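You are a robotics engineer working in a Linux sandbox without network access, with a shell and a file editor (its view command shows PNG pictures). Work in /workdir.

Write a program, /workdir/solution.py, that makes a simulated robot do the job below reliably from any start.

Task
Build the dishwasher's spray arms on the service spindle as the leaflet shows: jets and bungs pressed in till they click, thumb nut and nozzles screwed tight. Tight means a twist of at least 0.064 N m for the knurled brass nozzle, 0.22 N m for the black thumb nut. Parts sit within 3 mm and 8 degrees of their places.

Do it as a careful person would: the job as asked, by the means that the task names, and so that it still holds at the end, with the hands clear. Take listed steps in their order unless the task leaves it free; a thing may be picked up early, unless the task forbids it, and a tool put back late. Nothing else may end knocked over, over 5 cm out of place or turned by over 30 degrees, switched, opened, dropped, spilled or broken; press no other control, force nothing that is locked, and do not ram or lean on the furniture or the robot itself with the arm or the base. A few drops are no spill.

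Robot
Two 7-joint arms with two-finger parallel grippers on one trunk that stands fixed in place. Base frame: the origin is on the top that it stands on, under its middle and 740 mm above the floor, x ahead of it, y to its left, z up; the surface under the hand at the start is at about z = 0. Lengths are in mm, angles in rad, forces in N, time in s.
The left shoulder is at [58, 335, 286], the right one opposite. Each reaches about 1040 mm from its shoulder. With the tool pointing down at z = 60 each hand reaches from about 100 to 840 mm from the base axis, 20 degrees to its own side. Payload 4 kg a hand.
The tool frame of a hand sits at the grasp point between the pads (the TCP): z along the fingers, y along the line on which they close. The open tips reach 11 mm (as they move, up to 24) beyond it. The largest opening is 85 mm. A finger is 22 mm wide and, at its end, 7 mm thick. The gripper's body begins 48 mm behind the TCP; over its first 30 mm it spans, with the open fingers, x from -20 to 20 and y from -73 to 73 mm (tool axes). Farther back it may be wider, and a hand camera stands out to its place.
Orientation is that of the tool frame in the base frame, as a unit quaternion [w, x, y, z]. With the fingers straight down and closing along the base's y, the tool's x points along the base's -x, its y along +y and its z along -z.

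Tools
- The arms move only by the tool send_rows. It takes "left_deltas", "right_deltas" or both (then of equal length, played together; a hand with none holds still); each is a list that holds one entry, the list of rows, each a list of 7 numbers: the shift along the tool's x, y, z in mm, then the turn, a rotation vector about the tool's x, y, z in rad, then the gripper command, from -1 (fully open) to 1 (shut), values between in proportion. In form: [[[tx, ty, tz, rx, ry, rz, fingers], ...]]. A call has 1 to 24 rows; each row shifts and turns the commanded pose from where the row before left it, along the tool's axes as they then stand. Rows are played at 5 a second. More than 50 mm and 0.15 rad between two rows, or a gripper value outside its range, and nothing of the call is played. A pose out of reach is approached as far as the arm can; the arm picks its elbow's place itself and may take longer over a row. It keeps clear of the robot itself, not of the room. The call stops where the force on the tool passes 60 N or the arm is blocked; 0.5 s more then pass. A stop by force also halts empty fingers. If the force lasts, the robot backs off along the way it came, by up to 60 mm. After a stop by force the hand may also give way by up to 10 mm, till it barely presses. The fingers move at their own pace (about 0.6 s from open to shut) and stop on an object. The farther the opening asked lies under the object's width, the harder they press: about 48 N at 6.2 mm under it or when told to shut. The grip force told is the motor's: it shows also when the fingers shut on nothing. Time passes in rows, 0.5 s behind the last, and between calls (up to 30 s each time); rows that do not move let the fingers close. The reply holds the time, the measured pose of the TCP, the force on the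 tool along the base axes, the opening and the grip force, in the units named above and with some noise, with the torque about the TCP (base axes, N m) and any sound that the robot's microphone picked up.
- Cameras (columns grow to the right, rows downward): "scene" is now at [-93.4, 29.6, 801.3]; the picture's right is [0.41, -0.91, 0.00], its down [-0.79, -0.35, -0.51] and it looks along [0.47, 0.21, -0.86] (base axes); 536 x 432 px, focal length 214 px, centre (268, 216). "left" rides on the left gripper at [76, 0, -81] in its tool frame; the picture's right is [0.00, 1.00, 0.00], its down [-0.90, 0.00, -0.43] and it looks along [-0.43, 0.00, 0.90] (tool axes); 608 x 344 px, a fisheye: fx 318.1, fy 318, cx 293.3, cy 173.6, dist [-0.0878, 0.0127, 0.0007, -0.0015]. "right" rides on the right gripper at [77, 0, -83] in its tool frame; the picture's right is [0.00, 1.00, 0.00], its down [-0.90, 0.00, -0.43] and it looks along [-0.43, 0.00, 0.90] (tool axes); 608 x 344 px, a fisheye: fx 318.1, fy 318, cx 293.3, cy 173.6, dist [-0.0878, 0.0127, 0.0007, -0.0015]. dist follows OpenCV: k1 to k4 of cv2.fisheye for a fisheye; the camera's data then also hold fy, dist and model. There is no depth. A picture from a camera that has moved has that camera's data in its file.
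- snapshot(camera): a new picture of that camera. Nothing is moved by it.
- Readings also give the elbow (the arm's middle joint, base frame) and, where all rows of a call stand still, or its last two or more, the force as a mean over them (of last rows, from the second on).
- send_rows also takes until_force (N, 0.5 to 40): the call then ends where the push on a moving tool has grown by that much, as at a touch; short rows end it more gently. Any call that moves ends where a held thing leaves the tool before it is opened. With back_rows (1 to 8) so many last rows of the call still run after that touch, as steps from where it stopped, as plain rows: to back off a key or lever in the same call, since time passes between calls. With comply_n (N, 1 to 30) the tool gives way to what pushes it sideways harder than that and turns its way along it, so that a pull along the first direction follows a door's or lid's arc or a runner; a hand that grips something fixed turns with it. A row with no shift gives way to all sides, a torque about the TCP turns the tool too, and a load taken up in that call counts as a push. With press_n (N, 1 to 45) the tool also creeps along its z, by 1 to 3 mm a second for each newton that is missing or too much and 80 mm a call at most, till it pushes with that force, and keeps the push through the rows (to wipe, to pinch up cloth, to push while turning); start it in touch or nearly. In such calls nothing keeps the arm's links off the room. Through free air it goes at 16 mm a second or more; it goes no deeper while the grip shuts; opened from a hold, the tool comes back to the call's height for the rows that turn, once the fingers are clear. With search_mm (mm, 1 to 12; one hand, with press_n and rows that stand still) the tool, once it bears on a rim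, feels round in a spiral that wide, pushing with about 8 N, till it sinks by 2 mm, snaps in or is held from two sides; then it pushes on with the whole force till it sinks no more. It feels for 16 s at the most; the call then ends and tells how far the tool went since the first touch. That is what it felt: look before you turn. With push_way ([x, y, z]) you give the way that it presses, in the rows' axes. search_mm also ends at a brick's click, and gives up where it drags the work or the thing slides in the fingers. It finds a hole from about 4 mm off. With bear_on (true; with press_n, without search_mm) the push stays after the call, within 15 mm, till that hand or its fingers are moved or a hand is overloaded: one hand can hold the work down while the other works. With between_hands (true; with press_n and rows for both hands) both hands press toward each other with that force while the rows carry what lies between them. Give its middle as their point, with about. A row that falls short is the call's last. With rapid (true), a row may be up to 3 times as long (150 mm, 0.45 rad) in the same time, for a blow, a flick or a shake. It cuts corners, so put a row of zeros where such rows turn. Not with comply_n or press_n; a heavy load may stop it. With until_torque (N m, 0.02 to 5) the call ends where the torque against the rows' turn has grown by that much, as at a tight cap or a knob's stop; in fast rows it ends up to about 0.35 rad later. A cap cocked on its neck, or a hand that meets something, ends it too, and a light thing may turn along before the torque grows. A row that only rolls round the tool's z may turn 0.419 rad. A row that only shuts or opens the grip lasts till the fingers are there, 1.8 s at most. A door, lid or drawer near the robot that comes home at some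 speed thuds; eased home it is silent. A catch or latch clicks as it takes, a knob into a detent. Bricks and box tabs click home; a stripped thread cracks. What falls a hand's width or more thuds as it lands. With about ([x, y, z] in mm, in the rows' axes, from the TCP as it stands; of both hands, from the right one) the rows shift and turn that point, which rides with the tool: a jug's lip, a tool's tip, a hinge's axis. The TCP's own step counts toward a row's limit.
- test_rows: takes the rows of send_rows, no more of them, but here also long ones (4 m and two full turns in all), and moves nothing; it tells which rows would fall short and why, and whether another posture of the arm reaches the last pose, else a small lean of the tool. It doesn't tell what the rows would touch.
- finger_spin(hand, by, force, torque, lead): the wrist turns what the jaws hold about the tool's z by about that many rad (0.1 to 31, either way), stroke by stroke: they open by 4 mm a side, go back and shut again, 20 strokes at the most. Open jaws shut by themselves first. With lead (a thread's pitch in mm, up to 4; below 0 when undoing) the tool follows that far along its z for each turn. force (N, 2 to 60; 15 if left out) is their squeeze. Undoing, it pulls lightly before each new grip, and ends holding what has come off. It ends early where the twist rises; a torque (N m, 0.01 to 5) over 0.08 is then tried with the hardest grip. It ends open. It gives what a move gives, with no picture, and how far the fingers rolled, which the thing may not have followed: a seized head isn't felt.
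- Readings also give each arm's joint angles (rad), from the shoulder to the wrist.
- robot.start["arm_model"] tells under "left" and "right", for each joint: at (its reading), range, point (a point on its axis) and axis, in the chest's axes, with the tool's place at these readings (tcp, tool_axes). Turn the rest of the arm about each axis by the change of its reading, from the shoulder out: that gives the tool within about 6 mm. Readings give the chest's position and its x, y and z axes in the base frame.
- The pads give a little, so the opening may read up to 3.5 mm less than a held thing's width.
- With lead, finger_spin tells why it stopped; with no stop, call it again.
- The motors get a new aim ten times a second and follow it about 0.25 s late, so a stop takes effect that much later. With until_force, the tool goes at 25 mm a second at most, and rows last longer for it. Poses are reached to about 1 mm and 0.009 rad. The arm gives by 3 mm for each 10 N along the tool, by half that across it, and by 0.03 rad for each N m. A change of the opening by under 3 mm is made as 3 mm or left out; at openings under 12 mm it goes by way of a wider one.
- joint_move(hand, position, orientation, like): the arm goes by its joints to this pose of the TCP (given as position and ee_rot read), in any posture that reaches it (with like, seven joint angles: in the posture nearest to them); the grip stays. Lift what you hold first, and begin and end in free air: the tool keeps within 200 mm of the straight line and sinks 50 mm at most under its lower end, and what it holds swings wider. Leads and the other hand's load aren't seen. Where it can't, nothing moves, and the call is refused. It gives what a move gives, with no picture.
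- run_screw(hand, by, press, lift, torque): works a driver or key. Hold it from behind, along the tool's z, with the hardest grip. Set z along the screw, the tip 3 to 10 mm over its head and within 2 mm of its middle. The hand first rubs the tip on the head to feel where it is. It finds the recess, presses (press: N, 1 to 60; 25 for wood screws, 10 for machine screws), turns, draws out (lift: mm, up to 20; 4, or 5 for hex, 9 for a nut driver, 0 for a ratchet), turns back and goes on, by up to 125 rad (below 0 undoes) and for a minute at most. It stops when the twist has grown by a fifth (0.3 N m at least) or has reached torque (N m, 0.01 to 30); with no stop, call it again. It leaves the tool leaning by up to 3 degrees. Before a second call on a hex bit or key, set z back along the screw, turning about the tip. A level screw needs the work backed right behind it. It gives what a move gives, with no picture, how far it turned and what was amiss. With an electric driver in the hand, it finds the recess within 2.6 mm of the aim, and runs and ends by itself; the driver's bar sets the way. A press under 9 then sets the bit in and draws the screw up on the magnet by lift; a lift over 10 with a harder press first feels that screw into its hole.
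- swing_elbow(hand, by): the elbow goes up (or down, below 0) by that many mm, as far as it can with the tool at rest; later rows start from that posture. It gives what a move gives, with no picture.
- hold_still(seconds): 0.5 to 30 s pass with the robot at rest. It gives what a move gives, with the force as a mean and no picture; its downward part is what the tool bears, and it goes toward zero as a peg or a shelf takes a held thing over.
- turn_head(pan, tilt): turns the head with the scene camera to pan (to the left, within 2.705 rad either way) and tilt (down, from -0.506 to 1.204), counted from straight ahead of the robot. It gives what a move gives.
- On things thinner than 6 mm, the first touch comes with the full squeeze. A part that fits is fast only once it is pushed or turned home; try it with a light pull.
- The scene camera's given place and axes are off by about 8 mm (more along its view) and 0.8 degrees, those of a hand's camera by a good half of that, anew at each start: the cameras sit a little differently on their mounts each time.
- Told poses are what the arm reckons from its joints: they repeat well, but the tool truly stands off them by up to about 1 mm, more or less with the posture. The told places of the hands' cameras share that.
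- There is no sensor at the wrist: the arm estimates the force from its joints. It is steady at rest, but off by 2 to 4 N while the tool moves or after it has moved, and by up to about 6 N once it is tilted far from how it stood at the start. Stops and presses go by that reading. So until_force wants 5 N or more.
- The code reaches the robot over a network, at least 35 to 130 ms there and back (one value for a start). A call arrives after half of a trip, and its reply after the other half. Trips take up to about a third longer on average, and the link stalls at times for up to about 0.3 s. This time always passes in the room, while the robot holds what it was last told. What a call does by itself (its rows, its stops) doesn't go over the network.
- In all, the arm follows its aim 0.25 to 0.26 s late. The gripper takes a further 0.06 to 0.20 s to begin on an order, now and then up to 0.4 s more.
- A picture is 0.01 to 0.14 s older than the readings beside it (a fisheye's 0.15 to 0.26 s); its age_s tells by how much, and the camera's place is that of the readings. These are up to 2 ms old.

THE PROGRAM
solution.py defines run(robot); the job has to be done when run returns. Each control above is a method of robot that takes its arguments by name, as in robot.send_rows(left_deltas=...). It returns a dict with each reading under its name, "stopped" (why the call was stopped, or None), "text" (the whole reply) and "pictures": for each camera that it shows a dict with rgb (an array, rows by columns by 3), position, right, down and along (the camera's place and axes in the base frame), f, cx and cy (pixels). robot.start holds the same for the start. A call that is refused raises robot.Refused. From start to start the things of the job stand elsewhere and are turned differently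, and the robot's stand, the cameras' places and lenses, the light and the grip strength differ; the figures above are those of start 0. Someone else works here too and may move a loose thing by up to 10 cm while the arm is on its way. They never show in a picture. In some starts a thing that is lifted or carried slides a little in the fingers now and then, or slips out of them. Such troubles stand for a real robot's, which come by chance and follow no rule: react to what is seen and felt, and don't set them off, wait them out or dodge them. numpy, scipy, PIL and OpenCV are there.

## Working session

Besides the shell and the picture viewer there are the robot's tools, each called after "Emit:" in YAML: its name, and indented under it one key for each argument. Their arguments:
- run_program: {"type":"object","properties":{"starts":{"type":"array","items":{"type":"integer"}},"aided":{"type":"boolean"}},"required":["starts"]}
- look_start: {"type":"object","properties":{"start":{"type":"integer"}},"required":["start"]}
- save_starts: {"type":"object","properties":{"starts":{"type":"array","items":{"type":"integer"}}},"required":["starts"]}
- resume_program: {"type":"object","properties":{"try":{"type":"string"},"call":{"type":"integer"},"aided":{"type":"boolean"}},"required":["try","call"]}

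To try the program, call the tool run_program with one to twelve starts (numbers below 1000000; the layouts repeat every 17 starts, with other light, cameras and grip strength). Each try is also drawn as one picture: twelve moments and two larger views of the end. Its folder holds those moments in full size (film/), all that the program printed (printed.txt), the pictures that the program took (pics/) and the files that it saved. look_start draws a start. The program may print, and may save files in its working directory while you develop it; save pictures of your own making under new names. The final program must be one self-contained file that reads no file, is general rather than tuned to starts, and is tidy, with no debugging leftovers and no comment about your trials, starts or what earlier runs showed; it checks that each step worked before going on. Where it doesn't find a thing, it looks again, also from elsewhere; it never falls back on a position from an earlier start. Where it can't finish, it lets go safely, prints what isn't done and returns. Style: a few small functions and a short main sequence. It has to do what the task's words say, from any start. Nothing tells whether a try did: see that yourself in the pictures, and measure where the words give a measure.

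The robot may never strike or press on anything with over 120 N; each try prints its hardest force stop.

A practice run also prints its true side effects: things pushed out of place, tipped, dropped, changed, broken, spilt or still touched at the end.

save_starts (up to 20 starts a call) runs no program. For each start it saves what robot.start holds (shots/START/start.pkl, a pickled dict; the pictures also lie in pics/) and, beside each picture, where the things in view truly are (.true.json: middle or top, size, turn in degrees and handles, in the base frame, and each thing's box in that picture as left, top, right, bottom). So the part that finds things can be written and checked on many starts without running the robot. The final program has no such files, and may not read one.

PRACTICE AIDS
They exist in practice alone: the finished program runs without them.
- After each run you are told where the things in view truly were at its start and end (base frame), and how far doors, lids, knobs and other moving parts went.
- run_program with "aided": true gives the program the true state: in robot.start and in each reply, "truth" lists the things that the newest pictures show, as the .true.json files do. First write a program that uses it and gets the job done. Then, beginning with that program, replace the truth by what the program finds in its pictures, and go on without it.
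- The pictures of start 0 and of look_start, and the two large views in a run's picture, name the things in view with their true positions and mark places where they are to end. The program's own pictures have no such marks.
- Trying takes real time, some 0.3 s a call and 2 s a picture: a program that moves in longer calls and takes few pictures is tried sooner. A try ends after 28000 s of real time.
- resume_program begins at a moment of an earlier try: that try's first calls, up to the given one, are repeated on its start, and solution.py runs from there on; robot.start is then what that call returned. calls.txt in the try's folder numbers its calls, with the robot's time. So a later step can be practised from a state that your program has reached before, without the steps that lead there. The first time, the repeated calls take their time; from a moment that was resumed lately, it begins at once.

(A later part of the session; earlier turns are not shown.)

Emit:
run_program:
  starts: [156,157,158,159,160,161,162,163,164,165,166,167]
  aided: false

```text
start 156: the program ran to its end; ended at 1473 s after 559 calls; force stops 0; side effects: none; picture: runs/048_start156/film.png
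truly, at the start (base frame, mm): bearing ring middle [253.0, -77.0, 5.0], turned 86.0 degrees; grey wash arm middle [170.0, 116.0, 11.0], turned -60.0 degrees; spacer sleeve middle [361.0, -279.0, 15.0], turned -112.0 degrees; steel rinse arm middle [472.0, -316.0, 7.0], turned 97.0 degrees; blue jet middle [465.0, 385.0, 8.0], turned 125.0 degrees; blue jet middle [474.0, 303.0, 8.0], turned -59.0 degrees; blue jet middle [515.0, 150.0, 8.0], turned -138.0 degrees; blue jet middle [233.0, 303.0, 8.0], turned 123.0 degrees; blue jet middle [425.0, 14.0, 16.0], turned 69.0 degrees; blue jet middle [497.0, 197.0, 8.0], turned -4.0 degrees; red bung middle [157.0, 351.0, 11.0], turned -125.0 degrees; red bung middle [356.0, 425.0, 11.0], turned 132.0 degrees; knurled brass nozzle middle [242.0, -196.0, 10.0], turned 41.0 degrees; knurled brass nozzle middle [403.0, -173.0, 9.0], turned 178.0 degrees; black thumb nut middle [206.0, -290.0, 9.0], turned 156.0 degrees; spray arm leaflet middle [627.0, 181.0, 133.0], turned -89.0 degrees
truly, at the end (base frame, mm): grey wash arm middle [390.0, 70.0, 48.0], turned -90.0 degrees; steel rinse arm middle [390.0, 70.0, 96.0], turned 180.0 degrees; blue jet middle [390.0, 115.0, 63.0], turned 59.0 degrees; blue jet middle [390.0, -43.0, 63.0], turned -109.0 degrees; blue jet middle [390.0, 25.0, 63.0], turned -17.0 degrees; blue jet middle [390.0, -10.0, 63.0], turned -31.0 degrees; red bung middle [390.0, 217.0, 61.0], turned 111.0 degrees; red bung middle [391.0, -75.0, 61.0], turned -178.0 degrees; knurled brass nozzle middle [473.0, 69.0, 109.0], turned -117.0 degrees; knurled brass nozzle middle [307.0, 70.0, 109.0], turned 49.0 degrees; black thumb nut middle [390.0, 70.0, 112.0], turned -164.0 degrees; small blue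 beaker rack middle [312.0, -720.0, 57.0], turned -90.0 degrees; long divider middle [335.0, -522.0, 36.0], turned 0.0 degrees; orange beaker middle [262.0, -925.0, 40.0], turned 0.0 degrees; orange beaker middle [350.0, -925.0, 40.0], turned 0.0 degrees; short divider middle [335.0, -470.0, 36.0], turned 0.0 degrees
Trying again, as the jet slipped.

start 157: the program ran to its end; ended at 1460 s after 589 calls; force stops 0; side effects: none; picture: runs/048_start157/film.png
truly, at the start (base frame, mm): bearing ring middle [135.0, 34.0, 5.0], turned 47.0 degrees; grey wash arm middle [150.0, 137.0, 11.0], turned 7.0 degrees; spacer sleeve middle [482.0, -356.0, 15.0], turned 115.0 degrees; steel rinse arm middle [221.0, -163.0, 7.0], turned -83.0 degrees; blue jet middle [362.0, 226.0, 16.0], turned 127.0 degrees; blue jet middle [371.0, 119.0, 16.0], turned 81.0 degrees; blue jet middle [308.0, 440.0, 8.0], turned -71.0 degrees; blue jet middle [239.0, 218.0, 8.0], turned -103.0 degrees; blue jet middle [164.0, 251.0, 8.0], turned -78.0 degrees; blue jet middle [264.0, 59.0, 8.0], turned 76.0 degrees; red bung middle [355.0, 382.0, 11.0], turned 147.0 degrees; red bung middle [225.0, 375.0, 10.0], turned -105.0 degrees; knurled brass nozzle middle [518.0, 158.0, 10.0], turned 178.0 degrees; knurled brass nozzle middle [313.0, -34.0, 10.0], turned -137.0 degrees; black thumb nut middle [156.0, -91.0, 9.0], turned 170.0 degrees; spray arm leaflet middle [653.0, 56.0, 133.0], turned -91.0 degrees
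truly, at the end (base frame, mm): grey wash arm middle [390.0, 70.0, 48.0], turned -90.0 degrees; spacer sleeve middle [391.0, 70.0, 74.0], turned -130.0 degrees; steel rinse arm middle [390.0, 70.0, 96.0], turned 0.0 degrees; blue jet middle [390.0, 25.0, 63.0], turned -38.0 degrees; blue jet middle [389.0, -10.0, 63.0], turned -28.0 degrees; blue jet middle [389.0, -43.0, 63.0], turned -52.0 degrees; red bung middle [389.0, -76.0, 61.0], turned -51.0 degrees; knurled brass nozzle middle [473.0, 70.0, 109.0], turned 73.0 degrees; knurled brass nozzle middle [307.0, 71.0, 109.0], turned -151.0 degrees; black thumb nut middle [390.0, 70.0, 112.0], turned -88.0 degrees; small blue beaker rack middle [312.0, -720.0, 57.0], turned -90.0 degrees; long divider middle [335.0, -522.0, 36.0], turned 0.0 degrees; orange beaker middle [262.0, -925.0, 40.0], turned 0.0 degrees; orange beaker middle [350.0, -925.0, 40.0], turned 0.0 degrees; short divider middle [335.0, -470.0, 36.0], turned 0.0 degrees; hold-down grid middle [475.0, -720.0, 14.0], turned -90.0 degrees
Trying again, as the nozzle does not lie as it did.

start 158: the program ran to its end; ended at 1367 s after 547 calls; force stops 0; side effects: none; picture: runs/048_start158/film.png
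truly, at the start (base frame, mm): bearing ring middle [199.0, -173.0, 5.0], turned -158.0 degrees; grey wash arm middle [148.0, 63.0, 11.0], turned 96.0 degrees; spacer sleeve middle [236.0, 67.0, 15.0], turned -51.0 degrees; steel rinse arm middle [382.0, -291.0, 7.0], turned 108.0 degrees; blue jet middle [510.0, 277.0, 8.0], turned -61.0 degrees; blue jet middle [323.0, 154.0, 8.0], turned -101.0 degrees; blue jet middle [300.0, -38.0, 8.0], turned -48.0 degrees; blue jet middle [172.0, 271.0, 8.0], turned 151.0 degrees; blue jet middle [259.0, 249.0, 8.0], turned 93.0 degrees; blue jet middle [326.0, 222.0, 8.0], turned 50.0 degrees; red bung middle [493.0, 342.0, 11.0], turned -35.0 degrees; red bung middle [253.0, 422.0, 11.0], turned 88.0 degrees; knurled brass nozzle middle [484.0, -214.0, 10.0], turned -146.0 degrees; knurled brass nozzle middle [332.0, -134.0, 10.0], turned -52.0 degrees; black thumb nut middle [205.0, -256.0, 9.0], turned -137.0 degrees; short divider middle [335.0, -418.0, 36.0], turned 0.0 degrees
truly, at the end (base frame, mm): grey wash arm middle [390.0, 70.0, 48.0], turned 90.0 degrees; spacer sleeve middle [390.0, 70.0, 74.0], turned -12.0 degrees; steel rinse arm middle [390.0, 70.0, 96.0], turned 1.0 degrees; blue jet middle [389.0, -10.0, 63.0], turned -125.0 degrees; blue jet middle [390.0, 25.0, 63.0], turned -119.0 degrees; blue jet middle [389.0, -43.0, 63.0], turned 111.0 degrees; red bung middle [389.0, -76.0, 61.0], turned -59.0 degrees; knurled brass nozzle middle [307.0, 69.0, 109.0], turned 67.0 degrees; knurled brass nozzle middle [473.0, 70.0, 109.0], turned -121.0 degrees; black thumb nut middle [390.0, 70.0, 112.0], turned -107.0 degrees; small blue beaker rack middle [312.0, -720.0, 57.0], turned -90.0 degrees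; long divider middle [335.0, -522.0, 36.0], turned 0.0 degrees; orange beaker middle [262.0, -925.0, 40.0], turned 0.0 degrees; orange beaker middle [350.0, -925.0, 40.0], turned 0.0 degrees; short divider middle [335.0, -470.0, 36.0], turned 0.0 degrees; hold-down grid middle [475.0, -720.0, 14.0], turned -90.0 degrees
Trying again, as the jet slipped.
Trying again, as the jet does not lie as it did.
Trying again, as the rinse arm slipped.

start 159: the program ran to its end; ended at 1442 s after 571 calls; force stops 0; side effects: none; picture: runs/048_start159/film.png
truly, at the start (base frame, mm): bearing ring middle [198.0, 680.0, 5.0], turned -49.0 degrees; grey wash arm middle [102.0, 517.0, 11.0], turned 159.0 degrees; spacer sleeve middle [473.0, 692.0, 15.0], turned -57.0 degrees; steel rinse arm middle [300.0, 311.0, 7.0], turned -92.0 degrees; blue jet middle [145.0, 900.0, 8.0], turned -29.0 degrees; blue jet middle [413.0, 685.0, 16.0], turned -60.0 degrees; blue jet middle [366.0, 554.0, 16.0], turned 152.0 degrees; blue jet middle [313.0, 573.0, 16.0], turned 49.0 degrees; blue jet middle [431.0, 863.0, 8.0], turned -128.0 degrees; blue jet middle [258.0, 651.0, 8.0], turned 65.0 degrees; red bung middle [166.0, 854.0, 11.0], turned 66.0 degrees; red bung middle [169.0, 774.0, 11.0], turned -9.0 degrees; knurled brass nozzle middle [381.0, 621.0, 18.0], turned 2.0 degrees; knurled brass nozzle middle [372.0, 714.0, 18.0], turned 94.0 degrees; black thumb nut middle [472.0, 333.0, 9.0], turned 10.0 degrees; red locking cap middle [435.0, 70.0, 10.0], turned 0.0 degrees
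truly, at the end (base frame, mm): grey wash arm middle [340.0, 620.0, 48.0], turned 90.0 degrees; spacer sleeve middle [340.0, 620.0, 74.0], turned -8.0 degrees; steel rinse arm middle [340.0, 620.0, 96.0], turned 0.0 degrees; blue jet middle [340.0, 540.0, 63.0], turned -50.0 degrees; blue jet middle [340.0, 575.0, 63.0], turned -29.0 degrees; blue jet middle [341.0, 700.0, 63.0], turned 108.0 degrees; blue jet middle [341.0, 665.0, 63.0], turned 166.0 degrees; blue jet middle [340.0, 507.0, 63.0], turned -61.0 degrees; blue jet middle [341.0, 733.0, 63.0], turned 150.0 degrees; red bung middle [340.0, 474.0, 61.0], turned -60.0 degrees; red bung middle [341.0, 766.0, 61.0], turned -33.0 degrees; knurled brass nozzle middle [257.0, 620.0, 109.0], turned 168.0 degrees; knurled brass nozzle middle [423.0, 620.0, 109.0], turned 156.0 degrees; black thumb nut middle [340.0, 620.0, 112.0], turned 46.0 degrees; orange beaker middle [212.0, -463.0, 40.0], turned 0.0 degrees; orange beaker middle [300.0, -463.0, 40.0], turned 0.0 degrees
Trying again, as the jet does not lie as it did.
Trying again, as the nozzle does not lie as it did.
Trying again, as the nozzle does not lie as it did.

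start 160: the program ran to its end; ended at 3421 s after 1407 calls; force stops 0; side effects: none; picture: runs/048_start160/film.png
truly, at the start (base frame, mm): bearing ring middle [194.0, -336.0, 5.0], turned -109.0 degrees; grey wash arm middle [197.0, 0.0, 11.0], turned -84.0 degrees; spacer sleeve middle [290.0, -277.0, 15.0], turned 153.0 degrees; steel rinse arm middle [495.0, -336.0, 7.0], turned 30.0 degrees; blue jet middle [185.0, 249.0, 8.0], turned -117.0 degrees; blue jet middle [133.0, 264.0, 8.0], turned 96.0 degrees; blue jet middle [447.0, 365.0, 8.0], turned -74.0 degrees; blue jet middle [349.0, -16.0, 16.0], turned 28.0 degrees; blue jet middle [305.0, 49.0, 16.0], turned 143.0 degrees; blue jet middle [459.0, 54.0, 8.0], turned 15.0 degrees; red bung middle [78.0, 128.0, 11.0], turned 38.0 degrees; red bung middle [524.0, 277.0, 11.0], turned 164.0 degrees; knurled brass nozzle middle [99.0, -164.0, 10.0], turned 36.0 degrees; knurled brass nozzle middle [348.0, 50.0, 18.0], turned -7.0 degrees; black thumb nut middle [217.0, -235.0, 9.0], turned 73.0 degrees; spray arm leaflet middle [612.0, 9.0, 133.0], turned -90.0 degrees
truly, at the end (base frame, mm): grey wash arm middle [340.0, 20.0, 48.0], turned -90.0 degrees; spacer sleeve middle [290.0, -277.0, 15.0], turned 153.0 degrees; steel rinse arm middle [495.0, -336.0, 7.0], turned 30.0 degrees; blue jet middle [339.0, 133.0, 63.0], turned 112.0 degrees; blue jet middle [340.0, -60.0, 63.0], turned -39.0 degrees; blue jet middle [340.0, 65.0, 63.0], turned 50.0 degrees; blue jet middle [340.0, -25.0, 63.0], turned -72.0 degrees; blue jet middle [339.0, 100.0, 63.0], turned 172.0 degrees; blue jet middle [340.0, -93.0, 63.0], turned -19.0 degrees; red bung middle [339.0, 166.0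, 61.0], turned -27.0 degrees; knurled brass nozzle middle [99.0, -164.0, 10.0], turned 36.0 degrees; knurled brass nozzle middle [451.0, 266.0, 10.0], turned 90.0 degrees; black thumb nut middle [217.0, -235.0, 9.0], turned 73.0 degrees; small blue beaker rack middle [262.0, -770.0, 57.0], turned -90.0 degrees; long divider middle [285.0, -572.0, 36.0], turned 0.0 degrees; short divider middle [285.0, -520.0, 36.0], turned 0.0 degrees
Trying again, as the jet does not lie as it did.
Trying again, as the bearing ring slipped.
Trying again, as the jet does not lie as it did.
Trying again, as the bung slipped.
Trying again, as no hand gets at the bung.
Trying again, as no hand gets at the bung.
Trying again, as no hand gets at the bung.
Trying again, as no hand gets at the bung.
Trying again, as a bung is not to be found.
Trying again, as a bung is not to be found.
Trying again, as no hand gets at the bung.
Trying again, as no hand gets at the bung.
Trying again, as no hand gets at the bung.
Trying again, as no hand gets at the bung.
Stopped, as no hand gets at the bung. Not done: bung, spacer sleeve, rinse arm, thumb nut, nozzle, nozzle

start 161: the program ran to its end; ended at 1590 s after 657 calls; force stops 0; side effects: none; picture: runs/048_start161/film.png
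truly, at the start (base frame, mm): bearing ring middle [330.0, -247.0, 5.0], turned -77.0 degrees; grey wash arm middle [255.0, -30.0, 11.0], turned -90.0 degrees; spacer sleeve middle [462.0, -308.0, 15.0], turned 178.0 degrees; steel rinse arm middle [228.0, -395.0, 7.0], turned -138.0 degrees; blue jet middle [169.0, 44.0, 8.0], turned 169.0 degrees; blue jet middle [511.0, 98.0, 8.0], turned 136.0 degrees; blue jet middle [293.0, 369.0, 8.0], turned 64.0 degrees; blue jet middle [472.0, 43.0, 16.0], turned -38.0 degrees; blue jet middle [256.0, 170.0, 8.0], turned -155.0 degrees; blue jet middle [304.0, 106.0, 8.0], turned -73.0 degrees; red bung middle [69.0, 133.0, 11.0], turned 54.0 degrees; red bung middle [95.0, 48.0, 11.0], turned 26.0 degrees; knurled brass nozzle middle [340.0, -62.0, 17.0], turned 71.0 degrees; knurled brass nozzle middle [167.0, -85.0, 10.0], turned 141.0 degrees; black thumb nut middle [509.0, -83.0, 9.0], turned 128.0 degrees; spray arm leaflet middle [656.0, -33.0, 133.0], turned -90.0 degrees
truly, at the end (base frame, mm): grey wash arm middle [390.0, -30.0, 48.0], turned -90.0 degrees; steel rinse arm middle [390.0, -30.0, 96.0], turned 180.0 degrees; blue jet middle [390.0, -143.0, 63.0], turned -67.0 degrees; blue jet middle [390.0, -110.0, 63.0], turned -38.0 degrees; blue jet middle [390.0, -75.0, 63.0], turned -50.0 degrees; red bung middle [390.0, -176.0, 62.0], turned 17.0 degrees; red bung middle [390.0, 116.0, 61.0], turned -83.0 degrees; knurled brass nozzle middle [473.0, -31.0, 109.0], turned -70.0 degrees; knurled brass nozzle middle [307.0, -30.0, 109.0], turned 75.0 degrees; black thumb nut middle [390.0, -30.0, 112.0], turned 131.0 degrees; long divider middle [335.0, -622.0, 36.0], turned 0.0 degrees; short divider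 middle [335.0, -570.0, 36.0], turned 0.0 degrees; small blue beaker rack middle [312.0, -820.0, 57.0], turned -90.0 degrees; short divider middle [335.0, -518.0, 36.0], turned 0.0 degrees; red locking cap middle [485.0, -640.0, 10.0], turned 0.0 degrees; hold-down grid middle [475.0, -820.0, 14.0], turned -90.0 degrees
Trying again, as the jet does not lie as it did.
Trying again, as the jet slipped.
Trying again, as the bung has slid in the fingers.

start 162: the program ran to its end; ended at 3662 s after 1595 calls; force stops 0; side effects: none; picture: runs/048_start162/film.png
truly, at the start (base frame, mm): bearing ring middle [297.0, 358.0, 5.0], turned -149.0 degrees; grey wash arm middle [161.0, 671.0, 11.0], turned -144.0 degrees; spacer sleeve middle [526.0, 332.0, 15.0], turned -143.0 degrees; steel rinse arm middle [400.0, 188.0, 7.0], turned 9.0 degrees; blue jet middle [505.0, 729.0, 8.0], turned -96.0 degrees; blue jet middle [194.0, 901.0, 8.0], turned 72.0 degrees; blue jet middle [385.0, 622.0, 16.0], turned 31.0 degrees; blue jet middle [514.0, 641.0, 8.0], turned -65.0 degrees; blue jet middle [578.0, 914.0, 8.0], turned 128.0 degrees; blue jet middle [429.0, 559.0, 16.0], turned 23.0 degrees; red bung middle [507.0, 574.0, 11.0], turned -150.0 degrees; red bung middle [507.0, 845.0, 11.0], turned 97.0 degrees; knurled brass nozzle middle [202.0, 452.0, 10.0], turned 146.0 degrees; knurled brass nozzle middle [430.0, 498.0, 18.0], turned -109.0 degrees; black thumb nut middle [269.0, 496.0, 9.0], turned -50.0 degrees; short divider middle [335.0, 30.0, 36.0], turned 0.0 degrees
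truly, at the end (base frame, mm): grey wash arm middle [390.0, 571.0, 48.0], turned 90.0 degrees; steel rinse arm middle [390.0, 570.0, 96.0], turned 0.0 degrees; knurled brass nozzle middle [-53.0, 169.0, 11.0], turned 178.0 degrees; black thumb nut middle [390.0, 570.0, 112.0], turned -178.0 degrees; orange beaker middle [262.0, -513.0, 40.0], turned 0.0 degrees; orange beaker middle [350.0, -513.0, 40.0], turned 0.0 degrees; orange beaker middle [438.0, -513.0, 40.0], turned 0.0 degrees; orange beaker middle [262.0, -425.0, 40.0], turned 0.0 degrees; orange beaker middle [350.0, -425.0, 40.0], turned 0.0 degrees
Trying again, as the jet slipped.
Trying again, as the jet slipped.
Trying again, as the jet slipped.
Trying again, as the nozzle slipped.
Trying again, as the nozzle does not lie as it did.
Trying again, as no hand gets at the nozzle.
Trying again, as a nozzle is not to be found.
Trying again, as a nozzle is not to be found.
Trying again, as a nozzle is not to be found.
Trying again, as a nozzle is not to be found.
Trying again, as a nozzle is not to be found.
Trying again, as a nozzle is not to be found.
Trying again, as a nozzle is not to be found.
Trying again, as a nozzle is not to be found.
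Trying again, as a nozzle is not to be found.
Stopped, as a nozzle is not to be found. Not done: nozzle

start 163: the program ran to its end; ended at 1506 s after 662 calls; force stops 1, the hardest at 60 N; side effects: none; picture: runs/048_start163/film.png
truly, at the start (base frame, mm): bearing ring middle [213.0, -276.0, 5.0], turned -83.0 degrees; grey wash arm middle [249.0, -30.0, 11.0], turned -91.0 degrees; spacer sleeve middle [424.0, -205.0, 15.0], turned -96.0 degrees; steel rinse arm middle [341.0, -326.0, 7.0], turned 88.0 degrees; blue jet middle [427.0, 22.0, 16.0], turned 5.0 degrees; blue jet middle [371.0, 71.0, 16.0], turned 74.0 degrees; blue jet middle [318.0, 145.0, 8.0], turned 94.0 degrees; blue jet middle [306.0, -15.0, 8.0], turned 84.0 degrees; blue jet middle [427.0, 91.0, 16.0], turned 27.0 degrees; blue jet middle [132.0, 199.0, 8.0], turned -103.0 degrees; red bung middle [190.0, -2.0, 11.0], turned 175.0 degrees; red bung middle [408.0, 365.0, 11.0], turned 77.0 degrees; knurled brass nozzle middle [191.0, -123.0, 10.0], turned 70.0 degrees; knurled brass nozzle middle [510.0, 82.0, 10.0], turned 102.0 degrees; black thumb nut middle [504.0, -44.0, 9.0], turned 8.0 degrees; spray arm leaflet middle [650.0, -28.0, 133.0], turned -93.0 degrees
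truly, at the end (base frame, mm): grey wash arm middle [390.0, -30.0, 48.0], turned -90.0 degrees; steel rinse arm middle [390.0, -30.0, 97.0], turned 4.0 degrees; red bung middle [390.0, 116.0, 61.0], turned -118.0 degrees; red bung middle [390.0, -176.0, 61.0], turned -81.0 degrees; knurled brass nozzle middle [191.0, -123.0, 10.0], turned 70.0 degrees; black thumb nut middle [390.0, -30.0, 115.0], turned -127.0 degrees; long divider middle [335.0, -622.0, 36.0], turned 0.0 degrees; short divider middle [335.0, -570.0, 36.0], turned 0.0 degrees; small blue beaker rack middle [312.0, -820.0, 57.0], turned -90.0 degrees; short divider middle [335.0, -518.0, 36.0], turned 0.0 degrees; red locking cap middle [485.0, -640.0, 10.0], turned 0.0 degrees; hold-down grid middle [475.0, -820.0, 14.0], turned -90.0 degrees; red locking cap middle [485.0, -580.0, 10.0], turned 0.0 degrees; orange beaker middle [262.0, -1025.0, 40.0], turned 0.0 degrees
Trying again, as the jet slipped.
Trying again, as the rinse arm slipped.
Trying again, as the thumb nut has slid in the fingers.
Trying again, as the thumb nut does not screw tight.
Trying again, as the thumb nut does not screw tight.
Trying again, as the thumb nut does not screw tight.
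Trying again, as the thumb nut does not screw tight.
Trying again, as the thumb nut does not screw tight.
Trying again, as the thumb nut does not screw tight.
Trying again, as the thumb nut does not screw tight.
Trying again, as the thumb nut does not screw tight.
Trying again, as the thumb nut does not screw tight.
Trying again, as the thumb nut does not screw tight.
Stopped, as the thumb nut does not screw tight. Not done: thumb nut, nozzle, nozzle

start 164: the program ran to its end; ended at 1375 s after 545 calls; force stops 0; side effects: none; picture: runs/048_start164/film.png
truly, at the start (base frame, mm): bearing ring middle [273.0, -221.0, 5.0], turned 125.0 degrees; grey wash arm middle [216.0, 33.0, 11.0], turned 124.0 degrees; spacer sleeve middle [365.0, -152.0, 15.0], turned 20.0 degrees; steel rinse arm middle [488.0, -262.0, 7.0], turned -36.0 degrees; blue jet middle [195.0, 219.0, 8.0], turned -22.0 degrees; blue jet middle [241.0, 225.0, 8.0], turned -170.0 degrees; blue jet middle [464.0, 354.0, 8.0], turned -125.0 degrees; blue jet middle [309.0, 241.0, 8.0], turned -43.0 degrees; blue jet middle [422.0, 82.0, 16.0], turned -158.0 degrees; blue jet middle [383.0, -24.0, 16.0], turned 37.0 degrees; red bung middle [518.0, 196.0, 11.0], turned -175.0 degrees; red bung middle [513.0, 151.0, 11.0], turned 83.0 degrees; knurled brass nozzle middle [376.0, 118.0, 18.0], turned -22.0 degrees; knurled brass nozzle middle [195.0, -225.0, 10.0], turned 37.0 degrees; black thumb nut middle [517.0, 87.0, 9.0], turned 134.0 degrees; spray arm leaflet middle [659.0, 62.0, 133.0], turned -90.0 degrees
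truly, at the end (base frame, mm): grey wash arm middle [390.0, 70.0, 48.0], turned 90.0 degrees; steel rinse arm middle [390.0, 70.0, 96.0], turned 0.0 degrees; blue jet middle [391.0, -43.0, 63.0], turned -61.0 degrees; red bung middle [391.0, -76.0, 62.0], turned 75.0 degrees; red bung middle [389.0, 216.0, 61.0], turned 90.0 degrees; knurled brass nozzle middle [473.0, 69.0, 109.0], turned -45.0 degrees; knurled brass nozzle middle [307.0, 70.0, 109.0], turned -15.0 degrees; black thumb nut middle [390.0, 70.0, 112.0], turned -54.0 degrees; small blue beaker rack middle [312.0, -720.0, 57.0], turned -90.0 degrees; long divider middle [335.0, -522.0, 36.0], turned 0.0 degrees; orange beaker middle [262.0, -925.0, 40.0], turned 0.0 degrees; orange beaker middle [350.0, -925.0, 40.0], turned 0.0 degrees; short divider middle [335.0, -470.0, 36.0], turned 0.0 degrees; hold-down grid middle [475.0, -720.0, 14.0], turned -90.0 degrees; orange beaker middle [438.0, -925.0, 40.0], turned 0.0 degrees; short divider middle [335.0, -418.0, 36.0], turned 0.0 degrees

start 165: the program ran to its end; ended at 1597 s after 661 calls; force stops 0; side effects: none; picture: runs/048_start165/film.png
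truly, at the start (base frame, mm): bearing ring middle [145.0, 49.0, 5.0], turned -57.0 degrees; grey wash arm middle [282.0, 16.0, 11.0], turned 94.0 degrees; spacer sleeve middle [174.0, -63.0, 15.0], turned -6.0 degrees; steel rinse arm middle [371.0, -222.0, 7.0], turned 152.0 degrees; blue jet middle [205.0, 382.0, 8.0], turned 60.0 degrees; blue jet middle [509.0, 258.0, 8.0], turned -106.0 degrees; blue jet middle [471.0, 193.0, 16.0], turned -64.0 degrees; blue jet middle [176.0, 212.0, 8.0], turned 44.0 degrees; blue jet middle [224.0, 216.0, 8.0], turned -179.0 degrees; blue jet middle [424.0, 257.0, 8.0], turned -73.0 degrees; red bung middle [499.0, 55.0, 11.0], turned 38.0 degrees; red bung middle [339.0, 465.0, 11.0], turned 69.0 degrees; knurled brass nozzle middle [395.0, -3.0, 18.0], turned 107.0 degrees; knurled brass nozzle middle [454.0, 104.0, 18.0], turned 68.0 degrees; black thumb nut middle [119.0, -117.0, 9.0], turned 27.0 degrees; spray arm leaflet middle [645.0, -24.0, 133.0], turned -85.0 degrees
truly, at the end (base frame, mm): grey wash arm middle [390.0, 70.0, 48.0], turned 90.0 degrees; steel rinse arm middle [390.0, 70.0, 96.0], turned 180.0 degrees; blue jet middle [390.0, -43.0, 63.0], turned -71.0 degrees; blue jet middle [390.0, 115.0, 63.0], turned 39.0 degrees; blue jet middle [390.0, 150.0, 63.0], turned 152.0 degrees; blue jet middle [390.0, 183.0, 63.0], turned 178.0 degrees; blue jet middle [390.0, -10.0, 63.0], turned 50.0 degrees; blue jet middle [390.0, 25.0, 63.0], turned -130.0 degrees; red bung middle [390.0, 216.0, 61.0], turned -9.0 degrees; red bung middle [390.0, -76.0, 61.0], turned -100.0 degrees; black thumb nut middle [390.0, 70.0, 112.0], turned -68.0 degrees; small blue beaker rack middle [312.0, -720.0, 57.0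], turned -90.0 degrees; long divider middle [335.0, -522.0, 36.0], turned 0.0 degrees; orange beaker middle [262.0, -925.0, 40.0], turned 0.0 degrees; orange beaker middle [350.0, -925.0, 40.0], turned 0.0 degrees; short divider middle [335.0, -470.0, 36.0], turned 0.0 degrees
Trying again, as the nozzle slipped.
Trying again, as the jet slipped.
Trying again, as the nozzle slipped.

start 166: the program ran to its end; ended at 1815 s after 736 calls; force stops 0; side effects: none; picture: runs/048_start166/film.png
truly, at the start (base frame, mm): bearing ring middle [470.0, -109.0, 5.0], turned -128.0 degrees; grey wash arm middle [176.0, 30.0, 11.0], turned 99.0 degrees; spacer sleeve middle [285.0, -47.0, 15.0], turned 164.0 degrees; steel rinse arm middle [339.0, -260.0, 7.0], turned -97.0 degrees; blue jet middle [325.0, 409.0, 8.0], turned 151.0 degrees; blue jet middle [275.0, 164.0, 8.0], turned 26.0 degrees; blue jet middle [292.0, 81.0, 8.0], turned 16.0 degrees; blue jet middle [491.0, -7.0, 8.0], turned 6.0 degrees; blue jet middle [456.0, 257.0, 8.0], turned -177.0 degrees; blue jet middle [278.0, 236.0, 8.0], turned -143.0 degrees; red bung middle [482.0, 139.0, 11.0], turned -88.0 degrees; red bung middle [251.0, 49.0, 11.0], turned 173.0 degrees; knurled brass nozzle middle [430.0, 67.0, 18.0], turned 63.0 degrees; knurled brass nozzle middle [255.0, -124.0, 10.0], turned -34.0 degrees; black thumb nut middle [467.0, -274.0, 9.0], turned 46.0 degrees; short divider middle [335.0, -418.0, 36.0], turned 0.0 degrees
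truly, at the end (base frame, mm): grey wash arm middle [390.0, 70.0, 48.0], turned 90.0 degrees; steel rinse arm middle [390.0, 70.0, 96.0], turned 180.0 degrees; blue jet middle [390.0, -10.0, 63.0], turned -40.0 degrees; blue jet middle [391.0, -43.0, 63.0], turned 40.0 degrees; blue jet middle [390.0, 25.0, 63.0], turned -40.0 degrees; red bung middle [391.0, -76.0, 61.0], turned -170.0 degrees; knurled brass nozzle middle [307.0, 70.0, 109.0], turned 50.0 degrees; knurled brass nozzle middle [473.0, 69.0, 109.0], turned -118.0 degrees; black thumb nut middle [390.0, 70.0, 112.0], turned 46.0 degrees; small blue beaker rack middle [312.0, -720.0, 57.0], turned -90.0 degrees; long divider middle [335.0, -522.0, 36.0], turned 0.0 degrees; orange beaker middle [262.0, -925.0, 40.0], turned 0.0 degrees; orange beaker middle [350.0, -925.0, 40.0], turned 0.0 degrees; short divider middle [335.0, -470.0, 36.0], turned 0.0 degrees; hold-down grid middle [475.0, -720.0, 14.0], turned -90.0 degrees; orange beaker middle [438.0, -925.0, 40.0], turned 0.0 degrees
Trying again, as the nozzle slipped.
Trying again, as the nozzle does not lie as it did.
Trying again, as the fingers missed the nozzle.
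Trying again, as the nozzle does not lie as it did.
Trying again, as the wash arm does not go down.
Trying again, as the spacer sleeve slipped.
Trying again, as the thumb nut slipped.

start 167: the program ran to its end; ended at 1301 s after 485 calls; force stops 0; side effects: none; picture: runs/048_start167/film.png
truly, at the start (base frame, mm): bearing ring middle [323.0, 216.0, 5.0], turned 160.0 degrees; grey wash arm middle [256.0, 340.0, 11.0], turned -94.0 degrees; spacer sleeve middle [154.0, 379.0, 15.0], turned 74.0 degrees; steel rinse arm middle [194.0, 144.0, 7.0], turned 3.0 degrees; blue jet middle [288.0, 781.0, 8.0], turned -97.0 degrees; blue jet middle [461.0, 679.0, 8.0], turned 73.0 degrees; blue jet middle [178.0, 430.0, 8.0], turned 113.0 degrees; blue jet middle [279.0, 827.0, 8.0], turned -136.0 degrees; blue jet middle [61.0, 468.0, 8.0], turned -112.0 degrees; blue jet middle [129.0, 684.0, 8.0], turned 168.0 degrees; red bung middle [435.0, 737.0, 11.0], turned 175.0 degrees; red bung middle [459.0, 502.0, 11.0], turned 17.0 degrees; knurled brass nozzle middle [133.0, 216.0, 10.0], turned 114.0 degrees; knurled brass nozzle middle [431.0, 44.0, 10.0], turned -178.0 degrees; black thumb nut middle [462.0, 284.0, 9.0], turned -75.0 degrees; short divider middle [285.0, -68.0, 36.0], turned 0.0 degrees
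truly, at the end (base frame, mm): grey wash arm middle [340.0, 420.0, 48.0], turned -90.0 degrees; spacer sleeve middle [339.0, 420.0, 74.0], turned -10.0 degrees; steel rinse arm middle [340.0, 420.0, 96.0], turned 0.0 degrees; blue jet middle [340.0, 465.0, 63.0], turned 119.0 degrees; blue jet middle [340.0, 500.0, 63.0], turned 99.0 degrees; blue jet middle [340.0, 533.0, 63.0], turned 98.0 degrees; red bung middle [339.0, 275.0, 61.0], turned 40.0 degrees; red bung middle [341.0, 566.0, 61.0], turned 33.0 degrees; knurled brass nozzle middle [257.0, 420.0, 109.0], turned -65.0 degrees; knurled brass nozzle middle [423.0, 421.0, 109.0], turned 102.0 degrees; black thumb nut middle [340.0, 420.0, 112.0], turned -9.0 degrees; orange beaker middle [212.0, -663.0, 40.0], turned 0.0 degrees; orange beaker middle [300.0, -663.0, 40.0], turned 0.0 degrees; orange beaker middle [212.0, -575.0, 40.0], turned 0.0 degrees; orange beaker middle [300.0, -575.0, 40.0], turned 0.0 degrees; orange beaker middle [388.0, -663.0, 40.0], turned 0.0 degrees
```

```bash
cd /workdir; cat tmp/ends2.py; for s in 160 162 163; do ls runs/048_start$s/film | tr '\n' ' '; ls runs/048_start$s/pics | wc -l; done; head -3 runs/048_start163/calls.txt
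```

```text
# the built set as the scene camera shows it in the last film moment
import sys,cv2,glob,numpy as np
run,out=sys.argv[1],sys.argv[2]; ims=[]
for s in sys.argv[3:]:
    im=cv2.imread(sorted(glob.glob(f'/workdir/runs/{run}_start{s}/film/*.png'))[-1])
    b,g,r=cv2.split(im.astype(float))
    blue=((b>r+35)&(b>g+15)).astype(np.uint8)
    n,lab,st,c=cv2.connectedComponentsWithStats(blue)
    c=c[(st[:,4]<25)&(st[:,4]>1)]
    near=[(np.linalg.norm(c-p,axis=1)<35).sum()-abs(p[0]-310)/40-abs(p[1]-185)/30 for p in c]
    p=c[np.argmax(near)]; x,y=np.mean(c[np.linalg.norm(c-p,axis=1)<50],0).astype(int)
    im=cv2.resize(im[y-38:y+37,x-55:x+55],None,fx=4,fy=4,interpolation=cv2.INTER_CUBIC)
    cv2.putText(im,s,(5,22),0,.7,(0,255,255),2); ims.append(im)
while len(ims)%3: ims.append(ims[0]*0)
cv2.imwrite(out,np.vstack([np.hstack(ims[i:i+3]) for i in range(0,len(ims),3)]))
00_0s.png 01_58s.png 02_185s.png 03_290s.png 04_449s.png 05_861s.png 06_1086s.png 07_1509s.png 08_1885s.png 09_2319s.png 10_3193s.png 11_3421s.png 676
00_0s.png 01_80s.png 02_174s.png 03_274s.png 04_547s.png 05_847s.png 06_1245s.png 07_1557s.png 08_2133s.png 09_2643s.png 10_3429s.png 11_3662s.png 702
00_0s.png 01_42s.png 02_99s.png 03_176s.png 04_246s.png 05_342s.png 06_531s.png 07_732s.png 08_902s.png 09_1056s.png 10_1326s.png 11_1506s.png 112
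1 1.4 s send_rows
2 2.2 s send_rows
3 6.4 s joint_move
```

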